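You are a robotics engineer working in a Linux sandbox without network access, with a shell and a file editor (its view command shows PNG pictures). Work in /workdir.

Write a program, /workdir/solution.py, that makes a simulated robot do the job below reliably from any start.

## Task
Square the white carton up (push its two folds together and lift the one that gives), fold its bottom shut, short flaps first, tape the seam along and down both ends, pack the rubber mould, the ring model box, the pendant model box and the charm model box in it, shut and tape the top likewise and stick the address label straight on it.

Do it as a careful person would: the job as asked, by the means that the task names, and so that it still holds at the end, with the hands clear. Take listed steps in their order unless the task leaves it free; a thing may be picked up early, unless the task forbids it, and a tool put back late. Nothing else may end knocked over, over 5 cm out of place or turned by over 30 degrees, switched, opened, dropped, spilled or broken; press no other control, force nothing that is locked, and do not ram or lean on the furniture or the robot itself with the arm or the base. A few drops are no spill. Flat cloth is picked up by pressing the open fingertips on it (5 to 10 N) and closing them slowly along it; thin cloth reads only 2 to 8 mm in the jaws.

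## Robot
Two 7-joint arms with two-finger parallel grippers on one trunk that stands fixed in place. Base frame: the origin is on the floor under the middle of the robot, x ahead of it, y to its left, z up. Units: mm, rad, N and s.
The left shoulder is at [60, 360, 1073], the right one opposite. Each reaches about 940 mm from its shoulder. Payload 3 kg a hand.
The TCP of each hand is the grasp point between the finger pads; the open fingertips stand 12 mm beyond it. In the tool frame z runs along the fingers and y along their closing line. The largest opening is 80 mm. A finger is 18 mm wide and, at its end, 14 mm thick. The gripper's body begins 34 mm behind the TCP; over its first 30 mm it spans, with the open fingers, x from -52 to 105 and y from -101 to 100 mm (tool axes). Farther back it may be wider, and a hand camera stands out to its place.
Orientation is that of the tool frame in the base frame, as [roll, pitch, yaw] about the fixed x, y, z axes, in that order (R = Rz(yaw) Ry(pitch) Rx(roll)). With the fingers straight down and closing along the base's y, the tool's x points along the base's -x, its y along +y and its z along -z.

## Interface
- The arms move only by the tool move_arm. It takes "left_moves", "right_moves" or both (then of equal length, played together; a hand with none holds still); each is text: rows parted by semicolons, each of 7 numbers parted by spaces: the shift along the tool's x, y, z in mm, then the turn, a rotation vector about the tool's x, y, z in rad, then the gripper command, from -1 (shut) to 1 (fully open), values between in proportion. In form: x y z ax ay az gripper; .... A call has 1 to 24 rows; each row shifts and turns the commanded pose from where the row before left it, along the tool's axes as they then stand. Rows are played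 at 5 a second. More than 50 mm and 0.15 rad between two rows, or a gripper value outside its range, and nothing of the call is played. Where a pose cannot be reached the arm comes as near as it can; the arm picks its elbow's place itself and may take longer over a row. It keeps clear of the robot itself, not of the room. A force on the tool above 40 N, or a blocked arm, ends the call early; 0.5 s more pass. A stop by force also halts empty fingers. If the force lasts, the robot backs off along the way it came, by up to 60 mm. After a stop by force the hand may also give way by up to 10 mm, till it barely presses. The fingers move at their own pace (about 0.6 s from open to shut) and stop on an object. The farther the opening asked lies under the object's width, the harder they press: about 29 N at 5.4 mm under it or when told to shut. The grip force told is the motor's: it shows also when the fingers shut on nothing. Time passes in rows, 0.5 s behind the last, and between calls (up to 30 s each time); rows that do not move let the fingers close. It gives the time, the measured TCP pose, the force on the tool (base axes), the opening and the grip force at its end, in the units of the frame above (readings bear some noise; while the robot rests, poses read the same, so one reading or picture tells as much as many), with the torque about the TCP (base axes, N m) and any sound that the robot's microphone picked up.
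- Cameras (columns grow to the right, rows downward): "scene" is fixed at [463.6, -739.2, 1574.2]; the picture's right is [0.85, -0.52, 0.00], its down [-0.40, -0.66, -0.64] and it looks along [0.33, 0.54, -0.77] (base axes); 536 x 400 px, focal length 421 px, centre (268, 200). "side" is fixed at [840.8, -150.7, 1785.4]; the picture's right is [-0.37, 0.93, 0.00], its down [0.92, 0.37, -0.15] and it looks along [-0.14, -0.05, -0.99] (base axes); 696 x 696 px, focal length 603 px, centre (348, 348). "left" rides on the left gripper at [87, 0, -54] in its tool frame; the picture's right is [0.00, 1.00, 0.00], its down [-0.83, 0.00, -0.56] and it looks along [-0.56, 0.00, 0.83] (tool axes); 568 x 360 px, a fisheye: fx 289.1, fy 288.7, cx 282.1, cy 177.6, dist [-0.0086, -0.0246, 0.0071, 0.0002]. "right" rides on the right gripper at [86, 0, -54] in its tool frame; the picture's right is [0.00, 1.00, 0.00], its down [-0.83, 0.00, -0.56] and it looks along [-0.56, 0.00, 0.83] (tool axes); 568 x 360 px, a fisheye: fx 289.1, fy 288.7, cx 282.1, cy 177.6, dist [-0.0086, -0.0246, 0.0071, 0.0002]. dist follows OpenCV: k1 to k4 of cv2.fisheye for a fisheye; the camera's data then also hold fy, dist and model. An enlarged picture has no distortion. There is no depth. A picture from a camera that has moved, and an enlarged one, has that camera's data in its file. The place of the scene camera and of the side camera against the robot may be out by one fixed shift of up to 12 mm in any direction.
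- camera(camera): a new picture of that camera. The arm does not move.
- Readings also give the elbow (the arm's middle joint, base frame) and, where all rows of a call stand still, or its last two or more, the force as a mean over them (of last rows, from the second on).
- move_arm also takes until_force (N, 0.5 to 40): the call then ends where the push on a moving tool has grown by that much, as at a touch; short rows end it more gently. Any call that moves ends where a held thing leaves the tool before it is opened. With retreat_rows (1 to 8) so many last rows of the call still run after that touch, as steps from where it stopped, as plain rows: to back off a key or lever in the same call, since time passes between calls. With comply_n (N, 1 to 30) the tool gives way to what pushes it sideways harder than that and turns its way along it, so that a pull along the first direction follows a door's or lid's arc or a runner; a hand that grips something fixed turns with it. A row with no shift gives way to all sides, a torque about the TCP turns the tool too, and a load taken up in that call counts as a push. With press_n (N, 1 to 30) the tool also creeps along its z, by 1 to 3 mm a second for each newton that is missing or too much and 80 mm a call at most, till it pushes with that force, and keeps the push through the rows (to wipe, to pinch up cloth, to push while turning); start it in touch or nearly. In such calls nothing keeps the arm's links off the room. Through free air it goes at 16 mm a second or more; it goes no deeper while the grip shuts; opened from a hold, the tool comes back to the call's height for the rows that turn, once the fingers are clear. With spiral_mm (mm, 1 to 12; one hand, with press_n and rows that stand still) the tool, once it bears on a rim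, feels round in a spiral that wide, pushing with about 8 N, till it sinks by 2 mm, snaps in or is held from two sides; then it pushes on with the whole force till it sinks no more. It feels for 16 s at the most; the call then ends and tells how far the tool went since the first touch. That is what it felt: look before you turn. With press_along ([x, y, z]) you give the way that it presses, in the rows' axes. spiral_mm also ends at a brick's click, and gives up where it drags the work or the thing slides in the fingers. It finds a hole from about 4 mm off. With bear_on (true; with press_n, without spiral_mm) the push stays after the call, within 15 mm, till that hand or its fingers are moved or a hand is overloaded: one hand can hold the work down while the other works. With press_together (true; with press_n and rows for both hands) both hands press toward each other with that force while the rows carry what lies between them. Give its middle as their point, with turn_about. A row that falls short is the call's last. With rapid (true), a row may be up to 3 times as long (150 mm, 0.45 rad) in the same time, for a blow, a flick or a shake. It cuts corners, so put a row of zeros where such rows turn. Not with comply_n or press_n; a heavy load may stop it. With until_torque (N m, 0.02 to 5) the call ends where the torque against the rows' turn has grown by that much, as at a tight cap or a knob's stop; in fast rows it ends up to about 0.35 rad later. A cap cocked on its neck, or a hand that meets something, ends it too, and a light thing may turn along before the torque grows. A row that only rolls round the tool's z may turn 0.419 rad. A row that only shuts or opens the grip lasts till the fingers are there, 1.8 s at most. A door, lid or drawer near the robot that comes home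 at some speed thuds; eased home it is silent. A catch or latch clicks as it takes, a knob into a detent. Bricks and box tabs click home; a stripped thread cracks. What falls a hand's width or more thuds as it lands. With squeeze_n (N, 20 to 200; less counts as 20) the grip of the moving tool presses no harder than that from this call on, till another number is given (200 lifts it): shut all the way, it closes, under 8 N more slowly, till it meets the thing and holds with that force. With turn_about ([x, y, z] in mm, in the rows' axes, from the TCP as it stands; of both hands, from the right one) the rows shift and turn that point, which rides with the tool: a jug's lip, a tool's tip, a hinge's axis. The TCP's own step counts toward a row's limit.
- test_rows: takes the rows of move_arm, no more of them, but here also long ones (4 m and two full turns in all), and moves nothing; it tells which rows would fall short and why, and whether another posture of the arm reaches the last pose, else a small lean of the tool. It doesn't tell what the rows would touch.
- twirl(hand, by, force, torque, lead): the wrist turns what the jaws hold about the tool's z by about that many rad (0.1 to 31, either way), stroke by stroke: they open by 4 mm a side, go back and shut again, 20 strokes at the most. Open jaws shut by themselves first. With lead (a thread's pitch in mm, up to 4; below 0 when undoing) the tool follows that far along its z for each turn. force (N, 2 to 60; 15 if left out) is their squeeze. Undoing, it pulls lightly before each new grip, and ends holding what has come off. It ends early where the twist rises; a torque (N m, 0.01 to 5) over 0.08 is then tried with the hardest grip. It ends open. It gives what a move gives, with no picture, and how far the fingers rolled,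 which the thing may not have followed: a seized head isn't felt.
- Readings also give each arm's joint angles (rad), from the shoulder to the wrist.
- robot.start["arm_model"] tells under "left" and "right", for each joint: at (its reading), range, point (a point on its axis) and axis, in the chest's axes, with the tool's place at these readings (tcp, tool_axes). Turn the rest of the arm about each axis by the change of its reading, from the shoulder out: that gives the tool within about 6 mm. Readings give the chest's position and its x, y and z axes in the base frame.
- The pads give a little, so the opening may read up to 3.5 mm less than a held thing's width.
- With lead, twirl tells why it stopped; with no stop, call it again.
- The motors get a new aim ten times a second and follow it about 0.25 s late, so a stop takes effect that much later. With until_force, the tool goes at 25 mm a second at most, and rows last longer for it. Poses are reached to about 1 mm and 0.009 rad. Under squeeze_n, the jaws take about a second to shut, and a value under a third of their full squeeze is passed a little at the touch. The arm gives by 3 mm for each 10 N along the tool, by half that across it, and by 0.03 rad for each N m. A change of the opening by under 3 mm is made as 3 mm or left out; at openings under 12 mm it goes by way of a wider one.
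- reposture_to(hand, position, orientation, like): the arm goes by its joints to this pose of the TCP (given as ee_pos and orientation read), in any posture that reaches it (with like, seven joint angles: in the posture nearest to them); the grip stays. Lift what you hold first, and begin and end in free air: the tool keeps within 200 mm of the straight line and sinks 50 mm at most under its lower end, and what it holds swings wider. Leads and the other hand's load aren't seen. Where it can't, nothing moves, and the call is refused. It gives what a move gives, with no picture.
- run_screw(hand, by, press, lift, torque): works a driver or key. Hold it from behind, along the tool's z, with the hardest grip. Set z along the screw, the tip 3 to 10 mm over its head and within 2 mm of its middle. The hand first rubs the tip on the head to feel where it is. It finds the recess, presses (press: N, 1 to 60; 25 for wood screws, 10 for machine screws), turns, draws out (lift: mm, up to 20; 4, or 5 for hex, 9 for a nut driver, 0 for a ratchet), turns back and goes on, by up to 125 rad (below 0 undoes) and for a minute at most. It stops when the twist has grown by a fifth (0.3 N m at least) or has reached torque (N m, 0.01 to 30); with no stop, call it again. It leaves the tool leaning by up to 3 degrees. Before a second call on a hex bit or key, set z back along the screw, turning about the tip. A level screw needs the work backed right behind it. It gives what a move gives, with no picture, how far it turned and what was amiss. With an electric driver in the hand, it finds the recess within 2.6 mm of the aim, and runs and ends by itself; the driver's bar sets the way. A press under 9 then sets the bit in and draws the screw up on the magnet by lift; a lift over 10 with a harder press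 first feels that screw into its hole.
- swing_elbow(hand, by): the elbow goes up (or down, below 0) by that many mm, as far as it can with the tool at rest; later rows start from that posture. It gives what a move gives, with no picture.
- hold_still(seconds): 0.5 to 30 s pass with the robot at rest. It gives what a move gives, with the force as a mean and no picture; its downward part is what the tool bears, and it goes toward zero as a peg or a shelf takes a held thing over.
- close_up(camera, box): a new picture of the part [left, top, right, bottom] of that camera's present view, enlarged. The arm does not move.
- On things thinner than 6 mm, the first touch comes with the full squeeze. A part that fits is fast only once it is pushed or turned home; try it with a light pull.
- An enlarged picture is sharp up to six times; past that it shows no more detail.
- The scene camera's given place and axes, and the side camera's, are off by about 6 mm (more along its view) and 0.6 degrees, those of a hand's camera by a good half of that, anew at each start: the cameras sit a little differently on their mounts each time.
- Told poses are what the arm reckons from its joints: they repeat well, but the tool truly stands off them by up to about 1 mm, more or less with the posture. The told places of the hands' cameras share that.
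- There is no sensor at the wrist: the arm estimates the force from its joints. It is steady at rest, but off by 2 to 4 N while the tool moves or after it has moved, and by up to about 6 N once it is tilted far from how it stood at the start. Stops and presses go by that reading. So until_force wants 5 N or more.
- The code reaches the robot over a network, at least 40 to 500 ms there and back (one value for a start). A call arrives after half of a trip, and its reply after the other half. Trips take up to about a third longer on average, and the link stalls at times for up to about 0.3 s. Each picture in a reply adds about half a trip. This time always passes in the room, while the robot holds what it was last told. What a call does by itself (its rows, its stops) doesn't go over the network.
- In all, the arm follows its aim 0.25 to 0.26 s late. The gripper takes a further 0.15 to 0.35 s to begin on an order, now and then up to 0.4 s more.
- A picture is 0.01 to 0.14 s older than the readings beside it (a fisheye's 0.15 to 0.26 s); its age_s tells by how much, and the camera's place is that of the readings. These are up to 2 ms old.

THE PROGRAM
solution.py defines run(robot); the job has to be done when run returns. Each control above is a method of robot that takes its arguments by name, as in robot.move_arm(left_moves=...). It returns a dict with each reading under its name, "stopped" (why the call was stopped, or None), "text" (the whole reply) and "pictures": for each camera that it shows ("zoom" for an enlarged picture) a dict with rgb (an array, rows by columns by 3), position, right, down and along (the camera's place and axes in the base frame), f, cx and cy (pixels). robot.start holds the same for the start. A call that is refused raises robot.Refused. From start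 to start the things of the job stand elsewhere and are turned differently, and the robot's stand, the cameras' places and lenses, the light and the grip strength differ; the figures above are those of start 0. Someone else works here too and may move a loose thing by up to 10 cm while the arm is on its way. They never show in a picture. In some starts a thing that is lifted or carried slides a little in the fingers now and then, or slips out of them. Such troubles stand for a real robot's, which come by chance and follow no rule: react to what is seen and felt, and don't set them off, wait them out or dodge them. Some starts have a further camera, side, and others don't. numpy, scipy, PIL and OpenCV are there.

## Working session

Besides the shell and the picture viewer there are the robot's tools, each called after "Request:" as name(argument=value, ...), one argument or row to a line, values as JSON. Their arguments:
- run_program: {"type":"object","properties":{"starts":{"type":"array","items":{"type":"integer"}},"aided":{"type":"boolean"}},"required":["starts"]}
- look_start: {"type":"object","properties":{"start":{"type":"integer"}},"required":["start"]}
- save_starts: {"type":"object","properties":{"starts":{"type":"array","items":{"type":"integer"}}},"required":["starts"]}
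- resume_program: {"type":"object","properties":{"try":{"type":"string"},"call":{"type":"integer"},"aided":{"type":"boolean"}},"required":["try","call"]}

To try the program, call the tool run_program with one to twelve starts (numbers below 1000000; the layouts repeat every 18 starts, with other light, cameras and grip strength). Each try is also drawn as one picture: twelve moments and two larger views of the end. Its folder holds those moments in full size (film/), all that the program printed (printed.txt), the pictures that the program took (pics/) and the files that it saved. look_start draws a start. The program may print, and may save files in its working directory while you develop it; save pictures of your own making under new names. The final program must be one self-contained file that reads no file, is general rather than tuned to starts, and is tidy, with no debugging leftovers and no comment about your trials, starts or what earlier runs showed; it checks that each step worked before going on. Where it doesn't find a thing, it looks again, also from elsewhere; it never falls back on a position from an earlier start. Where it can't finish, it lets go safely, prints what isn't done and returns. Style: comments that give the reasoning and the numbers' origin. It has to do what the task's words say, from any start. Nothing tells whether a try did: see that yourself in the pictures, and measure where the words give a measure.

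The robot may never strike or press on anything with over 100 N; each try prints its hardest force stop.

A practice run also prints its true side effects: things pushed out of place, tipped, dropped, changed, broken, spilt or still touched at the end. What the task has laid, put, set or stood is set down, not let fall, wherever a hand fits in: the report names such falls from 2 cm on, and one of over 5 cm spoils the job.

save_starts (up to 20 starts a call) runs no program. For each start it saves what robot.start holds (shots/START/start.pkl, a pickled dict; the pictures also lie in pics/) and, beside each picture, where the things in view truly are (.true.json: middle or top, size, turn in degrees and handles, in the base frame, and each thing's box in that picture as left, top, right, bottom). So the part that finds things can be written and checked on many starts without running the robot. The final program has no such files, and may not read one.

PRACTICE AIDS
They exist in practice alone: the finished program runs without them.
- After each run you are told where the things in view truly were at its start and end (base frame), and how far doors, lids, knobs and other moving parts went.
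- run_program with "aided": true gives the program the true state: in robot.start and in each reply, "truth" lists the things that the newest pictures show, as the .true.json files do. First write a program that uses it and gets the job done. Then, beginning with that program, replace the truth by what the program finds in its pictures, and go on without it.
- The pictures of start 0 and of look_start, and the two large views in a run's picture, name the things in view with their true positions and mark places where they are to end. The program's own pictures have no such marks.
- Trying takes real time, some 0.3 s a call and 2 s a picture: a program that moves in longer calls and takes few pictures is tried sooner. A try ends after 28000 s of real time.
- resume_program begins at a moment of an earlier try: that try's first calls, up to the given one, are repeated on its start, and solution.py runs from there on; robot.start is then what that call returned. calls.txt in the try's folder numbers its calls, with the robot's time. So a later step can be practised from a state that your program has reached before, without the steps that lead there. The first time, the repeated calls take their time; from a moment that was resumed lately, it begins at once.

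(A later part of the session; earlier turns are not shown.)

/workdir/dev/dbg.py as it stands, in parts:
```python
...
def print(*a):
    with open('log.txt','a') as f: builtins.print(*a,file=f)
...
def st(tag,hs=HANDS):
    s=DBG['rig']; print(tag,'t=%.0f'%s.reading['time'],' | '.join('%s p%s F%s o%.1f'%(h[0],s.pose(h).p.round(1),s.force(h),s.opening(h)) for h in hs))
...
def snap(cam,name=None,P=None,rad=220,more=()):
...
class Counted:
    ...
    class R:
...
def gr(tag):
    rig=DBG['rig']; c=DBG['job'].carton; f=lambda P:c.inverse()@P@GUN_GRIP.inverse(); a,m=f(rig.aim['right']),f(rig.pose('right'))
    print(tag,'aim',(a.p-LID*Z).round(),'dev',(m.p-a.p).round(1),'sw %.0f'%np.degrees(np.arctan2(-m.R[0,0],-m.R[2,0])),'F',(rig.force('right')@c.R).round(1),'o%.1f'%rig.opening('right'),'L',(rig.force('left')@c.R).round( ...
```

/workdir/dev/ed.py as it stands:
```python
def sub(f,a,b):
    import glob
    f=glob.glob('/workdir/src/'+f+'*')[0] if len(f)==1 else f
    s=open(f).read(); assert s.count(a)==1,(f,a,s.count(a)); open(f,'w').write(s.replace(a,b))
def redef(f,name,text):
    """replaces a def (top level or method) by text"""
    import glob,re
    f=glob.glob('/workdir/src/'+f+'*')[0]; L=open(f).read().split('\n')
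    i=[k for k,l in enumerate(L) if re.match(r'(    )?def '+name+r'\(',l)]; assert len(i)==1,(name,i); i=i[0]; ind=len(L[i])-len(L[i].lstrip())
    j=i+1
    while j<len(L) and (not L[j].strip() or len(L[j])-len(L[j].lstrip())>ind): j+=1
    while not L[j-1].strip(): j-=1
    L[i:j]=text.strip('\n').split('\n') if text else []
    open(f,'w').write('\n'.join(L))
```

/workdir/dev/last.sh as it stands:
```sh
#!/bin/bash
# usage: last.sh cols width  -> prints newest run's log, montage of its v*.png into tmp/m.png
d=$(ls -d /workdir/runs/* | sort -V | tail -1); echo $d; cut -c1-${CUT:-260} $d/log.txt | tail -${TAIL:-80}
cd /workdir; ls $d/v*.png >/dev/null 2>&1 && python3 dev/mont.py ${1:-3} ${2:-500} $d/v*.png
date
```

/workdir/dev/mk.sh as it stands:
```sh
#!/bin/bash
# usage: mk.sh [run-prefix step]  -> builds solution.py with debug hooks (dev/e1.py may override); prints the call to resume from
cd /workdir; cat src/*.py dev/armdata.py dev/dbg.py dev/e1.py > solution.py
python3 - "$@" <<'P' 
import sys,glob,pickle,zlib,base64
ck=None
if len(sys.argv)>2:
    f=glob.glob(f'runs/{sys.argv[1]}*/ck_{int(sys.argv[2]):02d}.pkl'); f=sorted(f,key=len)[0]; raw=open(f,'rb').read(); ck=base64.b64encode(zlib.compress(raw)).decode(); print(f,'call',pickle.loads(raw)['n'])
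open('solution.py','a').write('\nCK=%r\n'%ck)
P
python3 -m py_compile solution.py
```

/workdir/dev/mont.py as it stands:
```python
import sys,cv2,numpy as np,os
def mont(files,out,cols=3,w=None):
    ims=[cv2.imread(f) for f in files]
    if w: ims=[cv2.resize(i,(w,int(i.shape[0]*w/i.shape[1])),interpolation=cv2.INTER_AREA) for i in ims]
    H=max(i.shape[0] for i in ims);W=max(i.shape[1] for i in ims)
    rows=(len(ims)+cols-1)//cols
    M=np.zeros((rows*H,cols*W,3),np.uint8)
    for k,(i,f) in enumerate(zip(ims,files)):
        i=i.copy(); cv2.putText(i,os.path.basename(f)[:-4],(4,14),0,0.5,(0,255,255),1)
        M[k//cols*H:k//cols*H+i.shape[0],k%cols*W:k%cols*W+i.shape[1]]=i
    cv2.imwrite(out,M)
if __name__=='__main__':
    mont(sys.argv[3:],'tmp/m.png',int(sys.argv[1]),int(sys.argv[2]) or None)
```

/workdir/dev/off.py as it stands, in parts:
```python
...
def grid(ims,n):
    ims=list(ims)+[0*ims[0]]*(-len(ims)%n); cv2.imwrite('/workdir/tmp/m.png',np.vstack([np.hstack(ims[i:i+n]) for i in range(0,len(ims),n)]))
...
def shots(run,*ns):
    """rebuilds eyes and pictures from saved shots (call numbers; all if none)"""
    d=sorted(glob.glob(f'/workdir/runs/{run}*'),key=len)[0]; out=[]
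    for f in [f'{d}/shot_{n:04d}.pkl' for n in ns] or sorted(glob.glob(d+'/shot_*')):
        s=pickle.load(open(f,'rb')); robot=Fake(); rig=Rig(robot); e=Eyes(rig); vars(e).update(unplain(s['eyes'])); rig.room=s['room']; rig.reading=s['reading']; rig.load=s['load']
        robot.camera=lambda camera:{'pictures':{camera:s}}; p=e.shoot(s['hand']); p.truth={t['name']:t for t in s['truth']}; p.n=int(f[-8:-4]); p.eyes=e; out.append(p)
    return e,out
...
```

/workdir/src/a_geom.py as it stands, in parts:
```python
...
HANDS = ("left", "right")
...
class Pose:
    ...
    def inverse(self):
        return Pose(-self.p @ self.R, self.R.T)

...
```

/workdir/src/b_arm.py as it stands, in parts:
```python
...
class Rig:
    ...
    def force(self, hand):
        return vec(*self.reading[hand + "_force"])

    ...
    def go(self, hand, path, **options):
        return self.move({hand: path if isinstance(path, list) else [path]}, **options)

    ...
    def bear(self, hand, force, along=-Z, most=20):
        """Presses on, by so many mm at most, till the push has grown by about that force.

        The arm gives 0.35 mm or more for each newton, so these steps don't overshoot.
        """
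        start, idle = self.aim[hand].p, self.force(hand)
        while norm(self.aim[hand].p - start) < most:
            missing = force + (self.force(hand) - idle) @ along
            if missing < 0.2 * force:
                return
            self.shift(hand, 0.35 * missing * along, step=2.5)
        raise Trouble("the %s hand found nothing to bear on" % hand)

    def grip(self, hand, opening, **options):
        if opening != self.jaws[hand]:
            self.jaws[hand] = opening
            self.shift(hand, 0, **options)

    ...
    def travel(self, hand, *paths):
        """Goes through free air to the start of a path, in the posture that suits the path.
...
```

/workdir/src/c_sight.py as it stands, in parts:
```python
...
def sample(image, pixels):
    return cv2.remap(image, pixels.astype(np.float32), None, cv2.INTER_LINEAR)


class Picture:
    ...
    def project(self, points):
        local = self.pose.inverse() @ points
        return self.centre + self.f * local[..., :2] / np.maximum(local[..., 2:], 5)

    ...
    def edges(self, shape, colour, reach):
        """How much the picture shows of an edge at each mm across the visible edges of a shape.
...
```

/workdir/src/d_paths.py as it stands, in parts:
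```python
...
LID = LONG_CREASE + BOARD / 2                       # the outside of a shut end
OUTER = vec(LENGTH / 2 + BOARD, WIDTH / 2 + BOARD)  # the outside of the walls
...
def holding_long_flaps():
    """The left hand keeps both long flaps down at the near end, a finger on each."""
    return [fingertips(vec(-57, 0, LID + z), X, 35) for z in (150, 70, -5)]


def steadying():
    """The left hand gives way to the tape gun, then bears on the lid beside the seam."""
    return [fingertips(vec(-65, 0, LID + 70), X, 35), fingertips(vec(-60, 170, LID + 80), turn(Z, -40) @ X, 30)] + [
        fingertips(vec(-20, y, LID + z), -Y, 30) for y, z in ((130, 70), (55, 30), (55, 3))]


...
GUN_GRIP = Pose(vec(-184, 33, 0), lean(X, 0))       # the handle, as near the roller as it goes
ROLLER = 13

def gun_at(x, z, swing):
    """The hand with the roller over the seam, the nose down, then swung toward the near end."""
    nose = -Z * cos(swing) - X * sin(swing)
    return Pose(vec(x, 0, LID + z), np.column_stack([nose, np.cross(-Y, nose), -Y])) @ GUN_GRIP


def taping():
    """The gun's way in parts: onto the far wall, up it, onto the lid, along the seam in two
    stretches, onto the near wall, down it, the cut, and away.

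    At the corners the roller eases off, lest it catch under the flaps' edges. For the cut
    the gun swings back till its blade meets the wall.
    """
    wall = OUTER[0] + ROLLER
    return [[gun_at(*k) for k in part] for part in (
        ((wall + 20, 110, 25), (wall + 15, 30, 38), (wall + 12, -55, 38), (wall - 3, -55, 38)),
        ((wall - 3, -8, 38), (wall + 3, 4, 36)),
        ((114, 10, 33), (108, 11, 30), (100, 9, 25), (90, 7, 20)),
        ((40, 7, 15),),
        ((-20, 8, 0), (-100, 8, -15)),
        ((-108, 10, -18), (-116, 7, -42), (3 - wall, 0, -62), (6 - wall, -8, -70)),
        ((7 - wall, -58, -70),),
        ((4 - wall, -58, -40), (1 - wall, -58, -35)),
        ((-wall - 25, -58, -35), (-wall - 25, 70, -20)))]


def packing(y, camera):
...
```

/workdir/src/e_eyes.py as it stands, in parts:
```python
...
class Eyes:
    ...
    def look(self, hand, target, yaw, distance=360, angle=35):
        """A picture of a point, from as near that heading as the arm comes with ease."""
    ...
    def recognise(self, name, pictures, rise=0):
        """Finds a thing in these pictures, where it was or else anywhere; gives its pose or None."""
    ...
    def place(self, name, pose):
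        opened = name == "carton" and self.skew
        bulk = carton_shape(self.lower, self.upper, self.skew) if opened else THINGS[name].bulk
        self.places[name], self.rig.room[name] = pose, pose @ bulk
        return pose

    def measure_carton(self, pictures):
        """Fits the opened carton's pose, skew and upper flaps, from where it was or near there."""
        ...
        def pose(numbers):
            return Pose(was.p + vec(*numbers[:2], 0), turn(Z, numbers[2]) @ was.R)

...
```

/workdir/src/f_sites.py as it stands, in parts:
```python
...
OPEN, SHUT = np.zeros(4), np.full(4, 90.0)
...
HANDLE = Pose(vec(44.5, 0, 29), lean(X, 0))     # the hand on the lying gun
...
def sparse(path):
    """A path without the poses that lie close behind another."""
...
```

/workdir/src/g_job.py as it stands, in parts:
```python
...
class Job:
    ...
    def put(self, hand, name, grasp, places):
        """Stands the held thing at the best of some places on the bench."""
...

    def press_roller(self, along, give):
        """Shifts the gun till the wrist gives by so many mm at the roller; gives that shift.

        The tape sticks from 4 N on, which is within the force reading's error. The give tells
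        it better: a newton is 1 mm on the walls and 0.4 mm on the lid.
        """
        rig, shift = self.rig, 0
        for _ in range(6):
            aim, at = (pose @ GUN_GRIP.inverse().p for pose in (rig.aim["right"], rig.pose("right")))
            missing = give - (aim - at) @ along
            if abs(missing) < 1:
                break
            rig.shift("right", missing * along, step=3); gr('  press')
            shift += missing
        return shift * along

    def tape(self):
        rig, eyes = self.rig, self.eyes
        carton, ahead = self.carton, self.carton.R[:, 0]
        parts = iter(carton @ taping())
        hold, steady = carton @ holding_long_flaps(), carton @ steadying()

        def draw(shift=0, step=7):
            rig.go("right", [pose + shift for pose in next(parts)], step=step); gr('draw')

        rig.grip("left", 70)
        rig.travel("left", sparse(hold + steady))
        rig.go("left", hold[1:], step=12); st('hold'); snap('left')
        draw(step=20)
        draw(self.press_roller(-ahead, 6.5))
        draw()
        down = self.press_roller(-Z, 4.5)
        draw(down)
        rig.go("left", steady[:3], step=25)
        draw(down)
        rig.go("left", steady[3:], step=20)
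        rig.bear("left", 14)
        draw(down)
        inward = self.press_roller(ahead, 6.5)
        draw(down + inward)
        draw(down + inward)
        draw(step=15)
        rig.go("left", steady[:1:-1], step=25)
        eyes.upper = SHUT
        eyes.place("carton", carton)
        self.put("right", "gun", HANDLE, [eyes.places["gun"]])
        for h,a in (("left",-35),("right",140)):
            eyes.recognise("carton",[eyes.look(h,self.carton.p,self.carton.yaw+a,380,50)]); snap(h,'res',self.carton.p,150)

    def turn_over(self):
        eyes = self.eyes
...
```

View /workdir/tmp/m.png

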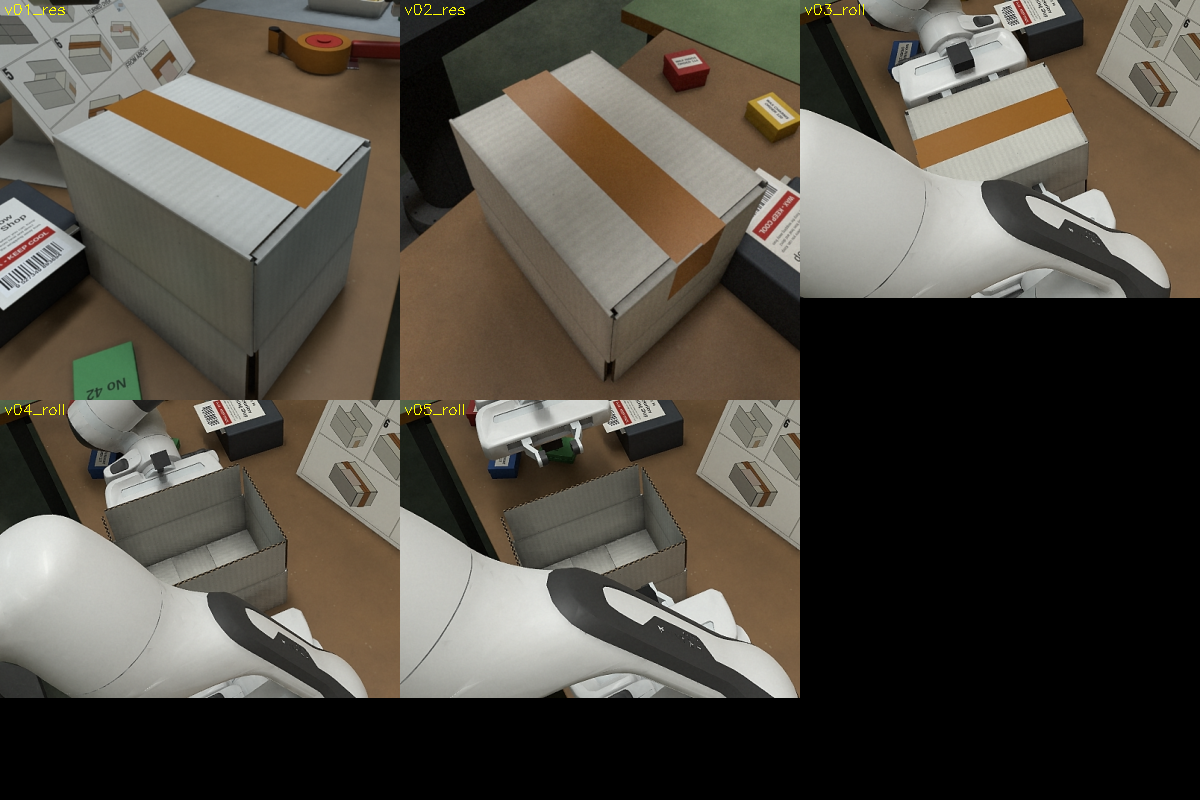

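```bash
cd /workdir && ls runs/070_start0 | tr '\n' ' '; cat > tmp/t1.py <<'E'
exec(open('dev/off.py').read())
import sys
ims=[]
for a in sys.argv[1:]:
    run,n=a.split(':'); e,(p,)=shots(run,int(n)); e.upper=SHUT; c=e.measure_carton([p]) or e.places['carton']; print(a,c.p,c.yaw,SH[-1:])
    s,y=np.mgrid[-200:200:.5,-50:50:.5]
    pts=np.dstack([np.clip(s,-OUTER[0],OUTER[0]),y,LID-np.maximum(np.abs(s)-OUTER[0],0)])
    im=sample(p.rgb,p.project(c@pts))[:,:,::-1].copy()
    for k in (-158.5,-108.5,108.5,158.5): im[int((k+200)*2),:20]=(0,0,255)
    ims.append(im.transpose(1,0,2))
grid(ims,1)
E
python3 tmp/t1.py 071:329 071:335 $(for f in $(ls runs/070_start0/shot_* | tail -2); do echo 070:${f: -8:4}; done)
```

```text
calls.txt ck_08.pkl ck_09.pkl film film.png log.txt pics printed.txt shot_0266.pkl shot_0279.pkl shot_0318.pkl shot_0322.pkl shot_0328.pkl solution.py v01_hold.pkl v01_hold.png v02_far.pkl v02_far.png v03_pin.pkl v03_pin.png v04_res.pkl v04_res.png v05_res.pkl v05_res.png 071:329 [ 654.79 -136.79  863.5 ] -12.205373243413845 [92]
071:335 [ 652.04 -135.57  863.5 ] -12.160905644891042 [91]
070:0322 [ 627.81 -146.65  863.5 ] -27.232112129693117 [92]
070:0328 [ 625.85 -143.69  863.5 ] -27.078737063715337 [87]
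```

View /workdir/tmp/m.png

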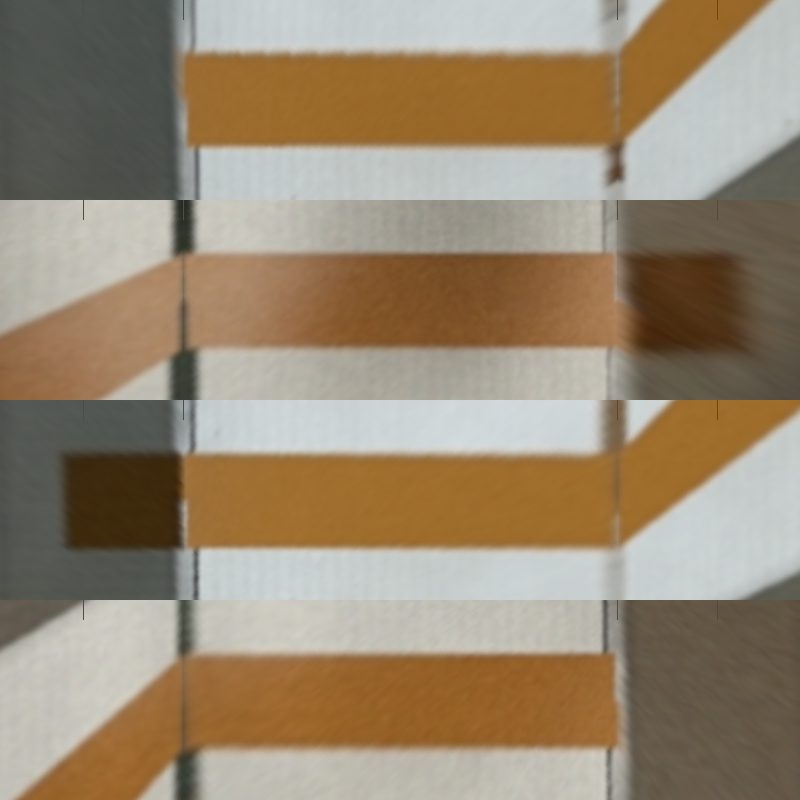

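```bash
cd /workdir && cp -r src bak/src_c8 && cat > tmp/e.py <<'E'
exec(open('dev/ed.py').read())
redef('d','taping','''
def taping():
    """The gun's way in parts: to the far wall, up it and onto the lid, along the seam in two
    stretches, round the near corner, down the near wall, the cut, and away.

    On the far wall the gun pries the jaws apart at 6 N, so a deep and growing press keeps
    just that force. At the corners the roller eases off, lest it catch on the edges. For
    the cut the gun swings back till its blade meets the wall.
    """
    wall = OUTER[0] + ROLLER
    return [[gun_at(*k) for k in part] for part in (
        ((wall + 20, 110, 25), (wall + 15, 30, 38), (wall + 12, -55, 38)),
        ((wall - 13, -55, 38), (wall - 18, -8, 38), (wall - 12, 4, 36), (112, 12, 32), (100, 10, 25), (90, 9, 20)),
        ((40, 9, 15),),
        ((-20, 9, 0), (-100, 9, -15)),
        ((-108, 10, -18), (-117, 8, -42), (-wall, 0, -62), (-wall - 1, -10, -70)),
        ((1 - wall, -58, -70),),
        ((-wall - 1, -58, -40), (-wall - 3, -58, -34)),
        ((-wall - 25, -58, -35), (-wall - 25, 70, -20)))]
''')
sub('d','ROLLER = 13','ROLLER = 12')
redef('g','press_roller','''
    def press_roller(self):
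        """Shifts the gun along its length till the roller bears on the lid with 10 N; gives that shift.

        The force reading errs by as much as the tape needs to stick. The arm's give tells it
        better, 0.45 mm for each newton.
        """
        rig, shift = self.rig, 0
        for _ in range(3):
            aim, at = (pose @ GUN_GRIP.inverse() for pose in (rig.aim["right"], rig.pose("right")))
            missing = np.clip(4.5 + (aim.p - at.p)[2], -4, 4)
            if abs(missing) < 1:
                break
            rig.shift("right", missing * aim.R[:, 0], step=3); gr('  press')
            shift += missing
        return shift
''')
redef('g','tape','''
    def tape(self):
        rig, eyes = self.rig, self.eyes
        carton, ahead = self.carton, self.carton.R[:, 0]
        parts = iter(carton @ taping())
        hold, steady = carton @ holding_long_flaps(), carton @ steadying()
        deeper, inward = 0, 0

        def draw(step=7):
            rig.go("right", [pose + (inward - deeper * pose.R[:, 0]) for pose in next(parts)], step=step); gr('draw')

        rig.grip("left", 70)
        rig.travel("left", sparse(hold + steady))
        rig.go("left", hold[1:], step=12); st('hold'); snap('left')
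        draw(20)
        draw()
        deeper = self.press_roller()
        draw()
        rig.go("left", steady[:3], step=25)
        draw()
        rig.go("left", steady[3:], step=20)
        rig.bear("left", 14)
        draw()
        inward = rig.bear("right", 7, ahead); gr('bear')
        draw()
        draw()
        draw(15)
        rig.go("left", steady[:1:-1], step=25)
        eyes.upper = SHUT
        eyes.place("carton", carton)
        self.put("right", "gun", HANDLE, [eyes.places["gun"]])
        for h,a in (("left",-25),("right",150)):
            eyes.recognise("carton",[eyes.look(h,self.carton.p,self.carton.yaw+a,380,50)])
''')
sub('b','''            if missing < 0.2 * force:
                return
''','''            if missing < 0.2 * force:
                return self.aim[hand].p - start
''')
sub('b','till the push has grown by about that force.','till the push has grown by about that force; gives the shift.')
E
python3 tmp/e.py; echo "UNTIL=11" > dev/e1.py; dev/mk.sh 071 8
```

```text
runs/071_start0/ck_08.pkl call 279
```

Request:
resume_program(
  try="071_start0",
  call=279,
  aided=true,
)

```text
start 0: the program ran to its end; ended at 563 s after 92 calls; force stops 0; side effects: none; picture: runs/072_start0/film.png
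truly, at the start (base frame, mm): white carton middle [691.0, -287.0, 742.0], turned -70.0 degrees; rubber mould middle [670.0, 6.0, 750.0], turned 47.0 degrees; white carton inside top [652.0, -302.0, 818.0], turned -70.0 degrees; ring model box middle [591.0, -114.0, 758.0], turned 56.0 degrees; pendant model box middle [572.0, 30.0, 755.0], turned -119.0 degrees; charm model box middle [727.0, 161.0, 755.0], turned -25.0 degrees; address label middle [805.0, -32.0, 815.0], turned -98.0 degrees; white carton left bottom flap middle [604.0, -287.0, 748.0], turned to 0.0 degrees (shut 90.0, open 0.0); white carton front bottom flap middle [610.0, -317.0, 742.0], turned to 0.0 degrees (shut 90.0, open 0.0); white carton left wall middle [681.0, -259.0, 748.0], turned to 2.0 degrees (shut 90.0, open 0.0); white carton back bottom flap middle [662.0, -458.0, 751.0], turned to 0.0 degrees (shut 90.0, open 0.0); label feeder middle [831.0, -36.0, 777.0], turned -98.0 degrees; white carton left top flap middle [758.0, -230.0, 748.0], turned to 0.0 degrees (shut 90.0, open 0.0); white carton back wall middle [743.0, -428.0, 751.0], turned to 178.0 degrees (shut 90.0, open 0.0); white carton front top flap middle [772.0, -257.0, 742.0], turned to 0.0 degrees (shut 90.0, open 0.0); covering rubber slab middle [725.0, 500.0, 745.0], turned -90.0 degrees
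truly, at the end (base frame, mm): white carton middle [600.0, -377.0, 790.0], turned 174.0 degrees; rubber mould middle [670.0, 6.0, 750.0], turned 47.0 degrees; white carton inside top [609.0, -301.0, 748.0], turned 174.0 degrees; ring model box middle [582.0, 171.0, 758.0], turned 57.0 degrees; pendant model box middle [572.0, 30.0, 755.0], turned -119.0 degrees; charm model box middle [727.0, 161.0, 755.0], turned -25.0 degrees; address label middle [805.0, -32.0, 815.0], turned -98.0 degrees; white carton front top flap middle [600.0, -377.0, 876.0], turned to -0.1 degrees (shut 90.0, open 0.0); white carton back top flap middle [616.0, -223.0, 876.0], turned to -1.0 degrees (shut 90.0, open 0.0); white carton right top flap middle [502.0, -288.0, 872.0], turned to -0.0 degrees (shut 90.0, open 0.0); white carton left top flap middle [714.0, -312.0, 872.0], turned to 0.0 degrees (shut 90.0, open 0.0); white carton right wall middle [502.0, -288.0, 790.0], turned to 89.2 degrees (shut 90.0, open 0.0); white carton back wall middle [616.0, -224.0, 790.0], turned to 90.8 degrees (shut 90.0, open 0.0); white carton right bottom flap middle [540.0, -292.0, 746.0], turned to 89.9 degrees (shut 90.0, open 0.0); white carton front bottom flap middle [605.0, -339.0, 742.0], turned to 90.2 degrees (shut 90.0, open 0.0); white carton back bottom flap middle [612.0, -262.0, 742.0], turned to 90.2 degrees (shut 90.0, open 0.0)
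truly, parts that move: white carton left bottom flap turns from 90 (shut) to 0 (open) degrees: 0 at the start, 0 to 90 on the way, 89.9 at the end; white carton front bottom flap turns from 90 (shut) to 0 (open) degrees: 0 at the start, 0 to 90.3 on the way, 90.2 at the end; white carton left wall turns from 90 (shut) to 0 (open) degrees: 2 at the start, 2 to 89.2 on the way, 89.2 at the end; white carton back bottom flap turns from 90 (shut) to 0 (open) degrees: 0 at the start, 0 to 90.3 on the way, 90.2 at the end; white carton left top flap turns from 90 (shut) to 0 (open) degrees: 0 at the start, 0 to 0 on the way, 0 at the end; white carton back wall turns from 90 (shut) to 0 (open) degrees: 178 at the start, 90.8 to 178 on the way, 90.8 at the end; white carton front top flap turns from 90 (shut) to 0 (open) degrees: 0 at the start, -0.1 to 14.8 on the way, -0.1 at the end; white carton right bottom flap turns from 90 (shut) to 0 (open) degrees: 87 at the start, 87 to 90 on the way, 89.9 at the end
```

```bash
cd /workdir && CUT=170 dev/last.sh 3 400
```

```text
/workdir/runs/072_start0
== 8 tape the bottom #279 t=404
hold t=414 l p[ 570.  -119.4  928.8] F[-0.8  1.7 12.6] o68.6 | r p[ 844.9 -262.  1175.9] F[ 5.1  5.  -6.1] o22.0
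  T  carton [590, -213, 864] y-28.0 t90 Kbf=90 fbf=90 lbf=90 lw=89.2 rbf=90
draw aim [132.  -0. -55.] dev [-2.4  1.9  0.6] sw 38 F [ 2.2  4.9 -3.8] o22.0 L [-1.  1. 12.]
   heard rip, rip
draw aim [90. -0.  9.] dev [-4.5  0.1  3.6] sw 21 F [4.6 6.8 0.6] o22.0 L [-1.  2. 12.]
   heard rip, rip
draw aim [40. -0.  9.] dev [-4.8  0.   3.9] sw 16 F [4.  4.5 2.3] o22.0 L [ 0.  1. 11.]
   heard rip, rip, rip
   heard rip
draw aim [-100.   -0.    9.] dev [-2.  -0.4  4.3] sw -15 F [3.8 5.9 2.6] o22.0 L [ 0.  0. -1.]
draw aim [-122.    0.  -10.] dev [-2.3  1.2  2.4] sw -70 F [ 1.6  6.8 -4.8] o22.0 L [ 2.  1. 11.]
   heard rip
bear aim [-116.   -0.  -10.] dev [-5.4  0.3  0.3] sw -69 F [-4.7  7.3 -5.5] o22.1 L [ 3.  0. 11.]
   heard rip
draw aim [-114.    0.  -58.] dev [-6.2  1.1 -0.3] sw -69 F [-4.2  5.8 -4.3] o22.1 L [ 4. -0. 10.]
draw aim [-118.    0.  -58.] dev [-4.3  1.7  3.6] sw -33 F [-3.1  5.5 -3.7] o22.6 L [ 4. -0. 10.]
   heard snap
draw aim [-140.   -0.   70.] dev [-0.8 -0.1  2.9] sw -20 F [ 2.1  5.1 -5.9] o22.2 L [ 2.  0. 10.]
  see gun #316 [ 610.3 -754.7  739.5] 18.7 moved 3.7 0.3 q80/1 
  see carton #320 [ 627.8 -146.8  863.5] -28.4 moved 1.2 0.3 q96/1 sk90.4 [90. 90. 90. 90.] TRUE [ 627. -145.  864.] y-27.0 sk[89.2] Kb90 fb90 lb90 rb90 
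  see carton #324 [ 625.3 -144.7  863.5] -27.5 moved 3.2 0.9 q87/1 sk89.2 [90. 90. 90. 90.] TRUE [ 627. -145.  864.] y-27.0 sk[89.2] Kb90 fb90 lb90 rb90 
== 9 move #324 t=487
  site [ 610. -300.  863.] -6  [0.25 0.25 0.06] 9s
   hop left True d0.52 err 0.03 12.2s [-0.42 -0.15  0.76  2.06 -0.09  1.27 -0.12]
  see carton #331 [ 626.3 -143.9  863.5] -27.4 moved 1.3 0.1 q95/1 sk89.1 [90. 90. 90. 90.] TRUE [ 627. -145.  864.] y-27.0 sk[89.2] Kb90 fb90 lb90 rb90 
  see carton #340 [ 609.9 -300.3  863.5] -6.2 moved 0.3 0.2 q95/1 sk88.8 [90. 90. 90. 90.] TRUE [ 612.2 -300.5  864. ] y-6.0 sk[89.2] Kb90 Kt-1 fb90 lb90 rb90 
== 10 turn the carton over #340 t=518
roll t=535 l p[ 621.6 -210.1  854.3] F[0.5 9.5 0.1] o39.4 | r p[ 600.4 -391.6  855.2] F[ 5.  -6.6  2.5] o40.1
  T v01_roll carton [604, -377, 864] y-7.0 t90 Kbf=90 Ktf=-1 fbf=90 lbf=90 lw=89.2 rbf=90
roll t=544 l p[ 621.5 -210.6  801.8] F[-0.7  8.9  0.9] o39.5 | r p[ 600.4 -392.5  801.8] F[ 5.6 -7.4 -1.1] o40.1
  T v02_roll carton [601, -378, 791] y173.0 t90 Kbf=90 Ktf=-1 fbf=90 lbf=90 lw=89.2 rbf=90
roll t=548 l p[ 624.6 -164.6  930.6] F[-0.5 -1.2 -1.5] o39.0 | r p[ 594.3 -435.3  930.3] F[4.9 3.7 0.1] o40.0
  T v03_roll carton [600, -377, 790] y174.0 t90 Kbf=90 Ktf=-1 fbf=90 lw=89.2
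  see carton #371 [ 607.3 -299.5  789.2] -6.9 moved 2.8 0.7 q93/1 sk90.8 [-0. -0.  0. -0.] TRUE [ 608.  -300.5  790. ] y174.0 sk[89.2] Kb90 Kt-1 fb90 rb90 
DONE #371 t=563
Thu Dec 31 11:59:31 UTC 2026
```

```bash
cd /workdir && python3 tmp/t1.py 072:320 072:324; for r in 039 040 041 042 043; do echo == $r; grep -B3 -A2 -E "heard.*snap" runs/${r}_*/log.txt | cut -c1-190 | head -14; done; grep -n -i "snap" runs/070_start0/calls.txt | cut -c1-200; tail -45 runs/070_start0/calls.txt | cut -c1-140 | head -30
```

```text
072:320 [ 627.84 -146.77  863.5 ] -28.382287356392794 [96]
072:324 [ 625.33 -144.75  863.5 ] -27.529939955847084 [87]
== 039
-30 ro [122.4  -1.6 -76.7] el -30 F [ 4.8  1.4 -1.6] Mn -0.62 o 22.0 L [ 2.  3. 12.] gun [-43.  18.  -1.] [51.  1. -0.] ([535.0, -225.0, 864.0], -15.0, 90) 
-25 ro [123.2  -1.5 -74.7] el -25 F [6. 1. 0.] Mn -0.57 o 22.0 L [ 2.  2. 12.] gun [-42.  17.  -1.] [52.  1. -0.] ([542.0, -228.0, 864.0], -14.0, 90) 
-20 ro [124.5  -0.8 -73.4] el -20 F [ 5.2  1.9 -2.6] Mn -0.53 o 22.0 L [ 2.  4. 12.] gun [-42.  18.  -1.] [51.  1. -1.] ([549.0, -230.0, 864.0], -13.0, 90) 
   ! heard : snap
-15 ro [126.5  -1.9 -70.8] el -15 F [ 5.1  0.  -0.9] Mn -0.66 o 22.0 L [ 2.  4. 14.] gun [-42.  18.  -0.] [52.  1. -1.] ([555.0, -233.0, 864.0], -13.0, 90) 
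-10 ro [128.4  -2.6 -67.7] el -10 F [8.1 1.  2.6] Mn -0.53 o 22.0 L [ 2.  3. 14.] gun [-42.  17.  -1.] [51.  1. -1.] ([562.0, -235.0, 864.0], -12.0, 90) 
== 040
== 041
60 ro [93.8  0.7 60.1] el -30 F [ 1.3  1.9 -5.8] Mn -0.41 o 22.0 L [2. 2. 2.] gun [-42.  17.  -1.] [52.  1. -0.] ([513.0, -209.0, 864.0], -20.0, 90) 
  T top white carton [513.0, -209.0, 864.0] y-20.0 t90 Kbf=90 Ktf=0 Kw=91.3 fbf=90 lbf=90 lw=88.7 rbf=90
80 ro [94.   0.1 80.5] el -30 F [ 0.4  1.8 -5.8] Mn -0.41 o 22.0 L [2. 2. 2.] gun [-41.  18.  -2.] [52.  0. -1.] ([513.0, -209.0, 864.0], -20.0, 90) 
   ! heard : snap
100 ro [ 94.5   0.8 100.7] el -30 F [ 0.9  2.1 -5.4] Mn -0.41 o 22.0 L [2. 2. 2.] gun [-42.  18.  -1.] [52.  0. -1.] ([513.0, -209.0, 864.0], -20.0, 90) 
120 ro [ 94.5   0.4 120.5] el -30 F [-0.1  1.8 -6.1] Mn -0.44 o 22.0 L [2. 1. 1.] gun [-41.  18.  -1.] [52.  1. -1.] ([513.0, -209.0, 864.0], -20.0, 90) 
== 042
== 043
-60 ro [115.7   0.  -58. ] el -60 F [ 6.1  1.6 -5.4] Mn -0.88 o 22.0 L [4. 2. 8.] gun [-43.  17.  -1.] [51.  1. -1.] ([591.0, -243.0, 864.0], -9.0, 90) 
-50 ro [115.1   0.3 -58.2] el -50 F [ 4.1  0.1 -6.2] Mn -0.88 o 22.0 L [4. 2. 8.] gun [-43.  18.  -1.] [51.  1. -1.] ([591.0, -243.0, 864.0], -9.0, 90) 
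-45 ro [115.1   0.2 -57.9] el -45 F [ 4.5  1.4 -5.6] Mn -0.84 o 22.0 L [4. 2. 8.] gun [-43.  17.  -1.] [51.  1. -1.] ([591.0, -243.0, 864.0], -9.0, 90) 
   ! heard : snap
-40 ro [116.3  -0.4 -57.8] el -40 F [ 6.1  1.6 -5.4] Mn -0.99 o 22.0 L [5. 3. 8.] gun [-42.  17.  -1.] [51.  2. -1.] ([591.0, -243.0, 864.0], -9.0, 90) 
-35 ro [118.4  -1.1 -57.4] el -35 F [ 4.8  1.  -5. ] Mn -1.01 o 22.0 L [5. 2. 8.] gun [-43.  17.  -1.] [51.  1. -1.] ([591.0, -243.0, 864.0], -9.0, 90) 
286 418.2 s move_arm
287 419.3 s move_arm
288 420.5 s move_arm
289 421.9 s move_arm
290 423.4 s move_arm
291 426.2 s move_arm
292 430.2 s move_arm
293 430.3 s camera
294 433.7 s move_arm
295 437.5 s move_arm
296 439.4 s move_arm
297 440.4 s move_arm
298 441.4 s move_arm
299 442.1 s move_arm
300 442.2 s camera
301 443.8 s move_arm
302 447.4 s move_arm
303 450.6 s move_arm
304 452.4 s move_arm
305 454.7 s move_arm
306 458.2 s move_arm
307 459.8 s move_arm
308 462.8 s move_arm
309 464.7 s move_arm
310 466.6 s reposture_to
311 468.6 s reposture_to
312 471.1 s reposture_to
313 472.6 s move_arm
314 474.2 s move_arm
315 475.7 s move_arm
```

View /workdir/tmp/m.png

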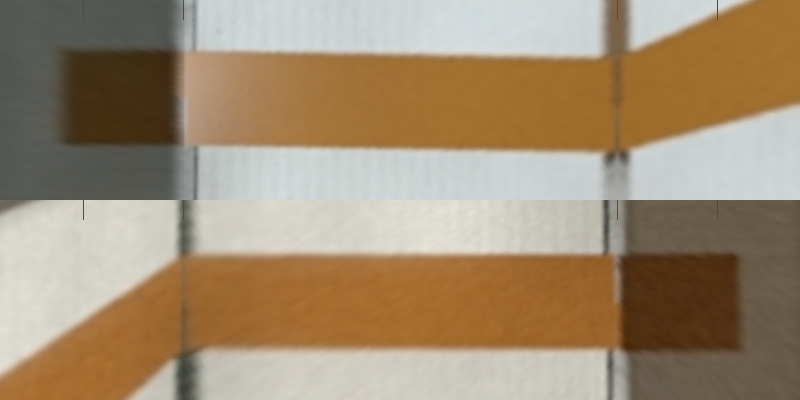

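```bash
cd /workdir && for r in 039 043; do echo == $r; grep -B22 -E "heard.*snap" runs/${r}_*/log.txt | grep -v "  T " | cut -c1-78; done
cat > dev/e1.py <<'E'
UNTIL=0
def after(job):
    rig=job.rig; c=job.carton
    rig.aim={h:rig.pose(h) for h in HANDS}; rig.aim['right']=c@gun_at(-114,-58,-70); rig.jaws['left']=70
    for sw,x in ((-55,-115),(-48,-116),(-43,-116),(-39,-116),(-36,-116),(-33,-116),(-33,-116),(-30,-117),(-27,-118),(-24,-120),(-24,-130),(-24,-140),(-24,-160)):
        rig.go('right',c@gun_at(x,-58,sw),step=7); gr('c')
E
dev/mk.sh 071 8; sed -n 1,30p runs/072_start0/calls.txt | cut -c1-30 | tr '\n' ';'; grep -n "" runs/072_start0/calls.txt | sed -n 280,305p | cut -d: -f2 | tr '\n' ';'
```

```text
== 039
   OFF left [ 0.   0.9 -3.3] 0.005
   ! heard : rip, rip, rip
   ! heard : rip, rip
-119 ro [93.7 -0.5 10.5] el -25 F [0.5 2.1 3.5] Mn 0.00 o 22.0 L [2. 1. 5.] gu
hold t=317.6 l p[598.4, -95.7, 928.5] F[1.3, 1.3, 12.1] o70.0 | r p[405.1, -88
108 ro [108.6   0.2  13.8] el -35 F [ 0.3  0.7 -5.9] Mn -0.43 o 22.0 L [ 2.  3
117 ro [116.9  -0.1   8.5] el -42 F [-1.9  0.4 -4.5] Mn -0.46 o 22.0 L [ 2.  2
121 ro [121.   -0.1  -0.1] el -50 F [-0.5  0.2 -5.2] Mn -0.46 o 22.0 L [ 2.  3
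119 ro [119.6  -0.7 -11.5] el -52 F [-0.6  0.1 -5.6] Mn -0.53 o 22.0 L [ 1.  2
116 ro [118.5  -0.1 -14.2] el -51 F [ 2.3  1.  -5.4] Mn -0.88 o 22.0 L [ 1.  2
114 ro [116.9  -0.6 -27.7] el -51 F [ 3.9  1.2 -4.6] Mn -0.96 o 22.0 L [ 1.  2
114 ro [115.1  -0.4 -46. ] el -52 F [ 4.3  1.8 -4.4] Mn -0.74 o 22.0 L [ 2.  2
114 ro [115.6  -0.2 -66.2] el -51 F [ 3.8  2.2 -3.7] Mn -0.93 o 22.0 L [ 2.  3
114 ro [115.1  -1.  -80.8] el -52 F [ 3.8  2.2 -3.7] Mn -0.79 o 22.0 L [ 2.  2
[-1.641  0.38   2.121  3.026  2.384  1.122 -0.923]
-45 ro [116.6  -0.2 -79.9] el -45 F [ 1.2  1.  -5.4] Mn -0.43 o 22.0 L [ 1.  3
-40 ro [117.8  -1.  -79.8] el -40 F [ 2.3  0.9 -4.4] Mn -0.57 o 22.0 L [ 2.  4
-35 ro [120.5  -1.6 -78.5] el -35 F [ 5.5  0.8 -3.1] Mn -0.65 o 22.0 L [ 3.  4
-30 ro [122.4  -1.6 -76.7] el -30 F [ 4.8  1.4 -1.6] Mn -0.62 o 22.0 L [ 2.  3
-25 ro [123.2  -1.5 -74.7] el -25 F [6. 1. 0.] Mn -0.57 o 22.0 L [ 2.  2. 12.]
-20 ro [124.5  -0.8 -73.4] el -20 F [ 5.2  1.9 -2.6] Mn -0.53 o 22.0 L [ 2.  4
   ! heard : snap
== 043
a ro [115.8   0.7 -59.6] el -72 F [ 4.2  1.7 -4.8] Mn -0.78 o 22.0 L [4. 2. 8.
-60 ro [115.7   0.  -58. ] el -60 F [ 6.1  1.6 -5.4] Mn -0.88 o 22.0 L [4. 2. 
-50 ro [115.1   0.3 -58.2] el -50 F [ 4.1  0.1 -6.2] Mn -0.88 o 22.0 L [4. 2. 
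-45 ro [115.1   0.2 -57.9] el -45 F [ 4.5  1.4 -5.6] Mn -0.84 o 22.0 L [4. 2. 
   ! heard : snap
runs/071_start0/ck_08.pkl call 279
1 2.4 s reposture_to;2 4.0 s move_arm;3 5.5 s reposture_to;4 6.3 s move_arm;5 6.4 s camera;6 8.2 s reposture_to;7 9.9 s reposture_to;8 10.7 s move_arm;9 10.8 s camera;10 12.4 s reposture_to;11 14.1 s reposture_to;12 14.8 s move_arm;13 14.9 s camera;14 16.6 s reposture_to;15 18.2 s reposture_to;16 20.0 s reposture_to;17 20.7 s move_arm;18 20.8 s camera;19 22.4 s reposture_to;20 23.2 s move_arm;21 23.2 s camera;22 25.0 s reposture_to;23 26.7 s reposture_to;24 27.5 s move_arm;25 27.6 s camera;26 29.2 s reposture_to;27 30.7 s reposture_to;28 32.3 s reposture_to;29 33.0 s move_arm;30 33.1 s camera;280 405.6 s reposture_to;281 407.3 s reposture_to;282 409.0 s reposture_to;283 410.6 s move_arm;284 413.9 s move_arm;285 414.0 s camera;286 417.0 s move_arm;287 422.4 s move_arm;288 423.4 s move_arm;289 425.9 s move_arm;290 430.1 s move_arm;291 435.6 s move_arm;292 438.4 s move_arm;293 440.4 s move_arm;294 441.3 s move_arm;295 442.3 s move_arm;296 447.7 s move_arm;297 450.0 s move_arm;298 450.8 s move_arm;299 451.6 s move_arm;300 452.4 s move_arm;301 453.1 s move_arm;302 453.9 s move_arm;303 455.9 s move_arm;304 459.9 s move_arm;305 462.9 s move_arm;
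```

Request:
resume_program(
  try="072_start0",
  call=303,
)

```text
start 0: the program ran to its end; ended at 470 s after 13 calls; force stops 0; side effects: pc carton back bottom is still touched; pc gun is still touched; picture: runs/073_start0/film.png
truly, at the start (base frame, mm): white carton middle [691.0, -287.0, 742.0], turned -70.0 degrees; rubber mould middle [670.0, 6.0, 750.0], turned 47.0 degrees; white carton inside top [652.0, -302.0, 818.0], turned -70.0 degrees; ring model box middle [591.0, -114.0, 758.0], turned 56.0 degrees; pendant model box middle [572.0, 30.0, 755.0], turned -119.0 degrees; charm model box middle [727.0, 161.0, 755.0], turned -25.0 degrees; address label middle [805.0, -32.0, 815.0], turned -98.0 degrees; white carton left bottom flap middle [604.0, -287.0, 748.0], turned to 0.0 degrees (shut 90.0, open 0.0); white carton front bottom flap middle [610.0, -317.0, 742.0], turned to 0.0 degrees (shut 90.0, open 0.0); white carton left wall middle [681.0, -259.0, 748.0], turned to 2.0 degrees (shut 90.0, open 0.0); white carton back bottom flap middle [662.0, -458.0, 751.0], turned to 0.0 degrees (shut 90.0, open 0.0); label feeder middle [831.0, -36.0, 777.0], turned -98.0 degrees; white carton left top flap middle [758.0, -230.0, 748.0], turned to 0.0 degrees (shut 90.0, open 0.0); white carton back wall middle [743.0, -428.0, 751.0], turned to 178.0 degrees (shut 90.0, open 0.0); white carton front top flap middle [772.0, -257.0, 742.0], turned to 0.0 degrees (shut 90.0, open 0.0); covering rubber slab middle [725.0, 500.0, 745.0], turned -90.0 degrees
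truly, at the end (base frame, mm): white carton middle [593.0, -213.0, 864.0], turned -27.0 degrees; rubber mould middle [670.0, 6.0, 750.0], turned 47.0 degrees; white carton inside top [628.0, -145.0, 906.0], turned -27.0 degrees; ring model box middle [582.0, 171.0, 758.0], turned 57.0 degrees; pendant model box middle [572.0, 30.0, 755.0], turned -119.0 degrees; charm model box middle [727.0, 161.0, 755.0], turned -25.0 degrees; address label middle [805.0, -32.0, 815.0], turned -98.0 degrees; white carton back bottom flap middle [647.0, -111.0, 912.0], turned to 90.3 degrees (shut 90.0, open 0.0); white carton back wall middle [664.0, -77.0, 864.0], turned to 90.8 degrees (shut 90.0, open 0.0); red tape gun middle [474.0, -67.0, 1006.0], turned -29.0 degrees; white carton left bottom flap middle [567.0, -114.0, 908.0], turned to 89.9 degrees (shut 90.0, open 0.0); white carton front bottom flap middle [610.0, -179.0, 912.0], turned to 90.2 degrees (shut 90.0, open 0.0); white carton right bottom flap middle [690.0, -176.0, 908.0], turned to 89.9 degrees (shut 90.0, open 0.0); white carton left wall middle [534.0, -97.0, 864.0], turned to 89.2 degrees (shut 90.0, open 0.0); white carton right wall middle [724.0, -194.0, 864.0], turned to 89.2 degrees (shut 90.0, open 0.0); white carton back top flap middle [664.0, -78.0, 778.0], turned to 1.3 degrees (shut 90.0, open 0.0)
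truly, parts that move: white carton left bottom flap turns from 90 (shut) to 0 (open) degrees: 0 at the start, 0 to 90 on the way, 89.9 at the end; white carton front bottom flap turns from 90 (shut) to 0 (open) degrees: 0 at the start, 0 to 90.3 on the way, 90.2 at the end; white carton left wall turns from 90 (shut) to 0 (open) degrees: 2 at the start, 2 to 89.2 on the way, 89.2 at the end; white carton back bottom flap turns from 90 (shut) to 0 (open) degrees: 0 at the start, 0 to 90.3 on the way, 90.3 at the end; white carton left top flap turns from 90 (shut) to 0 (open) degrees: 0 at the start, 0 to 0 on the way, 0 at the end; white carton back wall turns from 90 (shut) to 0 (open) degrees: 178 at the start, 90.8 to 178 on the way, 90.8 at the end; white carton front top flap turns from 90 (shut) to 0 (open) degrees: 0 at the start, 0 to 0.2 on the way, 0.2 at the end; white carton right bottom flap turns from 90 (shut) to 0 (open) degrees: 87 at the start, 87 to 90 on the way, 89.9 at the end
```

```bash
cd /workdir && CUT=170 dev/last.sh 3 400
```

```text
/workdir/runs/073_start0
c aim [-115.    0.  -58.] dev [-3.9  0.4  2.1] sw -54 F [ 1.3  6.7 -4.7] o22.2 L [ 4.  1. 10.]
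c aim [-116.   -0.  -58.] dev [-2.5  1.   3.1] sw -47 F [ 0.1  6.8 -6.3] o22.2 L [ 3.  0. 11.]
c aim [-116.    0.  -58.] dev [-2.5 -0.2  2.7] sw -43 F [ 0.8  7.4 -4.3] o22.2 L [ 3.  0. 11.]
   heard snap
c aim [-116.   -0.  -58.] dev [-3.9  0.4  2.2] sw -38 F [ 0.1  6.8 -4.3] o22.2 L [ 3.  0. 11.]
c aim [-116.    0.  -58.] dev [-5.8  0.7  2.9] sw -35 F [-3.5  5.4 -1.1] o22.2 L [ 3.  1. 10.]
c aim [-116.    0.  -58.] dev [-8.   1.5  3.9] sw -32 F [-9.3  4.1  1.5] o22.3 L [ 5.  0. 10.]
c aim [-116.    0.  -58.] dev [-8.2  1.6  3.9] sw -32 F [-9.2  4.3  1.7] o22.3 L [ 5.  1. 10.]
c aim [-117.   -0.  -58.] dev [-7.2  3.3  5.2] sw -29 F [-7.1  6.7  2.9] o22.6 L [ 5.  0. 10.]
c aim [-118.    0.  -58.] dev [-7.5  3.3  6.1] sw -26 F [-9.1  5.9  6.2] o22.9 L [ 5.  1. 10.]
c aim [-120.   -0.  -58.] dev [-8.1  3.3  6.9] sw -23 F [-10.3   5.9   7.2] o23.0 L [ 5.  1. 10.]
c aim [-130.   -0.  -58.] dev [-1.5  0.4  2.8] sw -24 F [ 1.5  8.3 -4. ] o23.0 L [ 3.  1. 11.]
c aim [-140.   -0.  -58.] dev [-2.   0.5  2.7] sw -24 F [ 1.9  9.4 -4.8] o22.6 L [ 3.  1. 11.]
c aim [-160.   -0.  -58.] dev [-1.6 -0.   3.5] sw -24 F [ 1.5  7.2 -6.3] o22.6 L [ 3.  0. 11.]
DONE #292 t=470
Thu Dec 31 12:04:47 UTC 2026
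```

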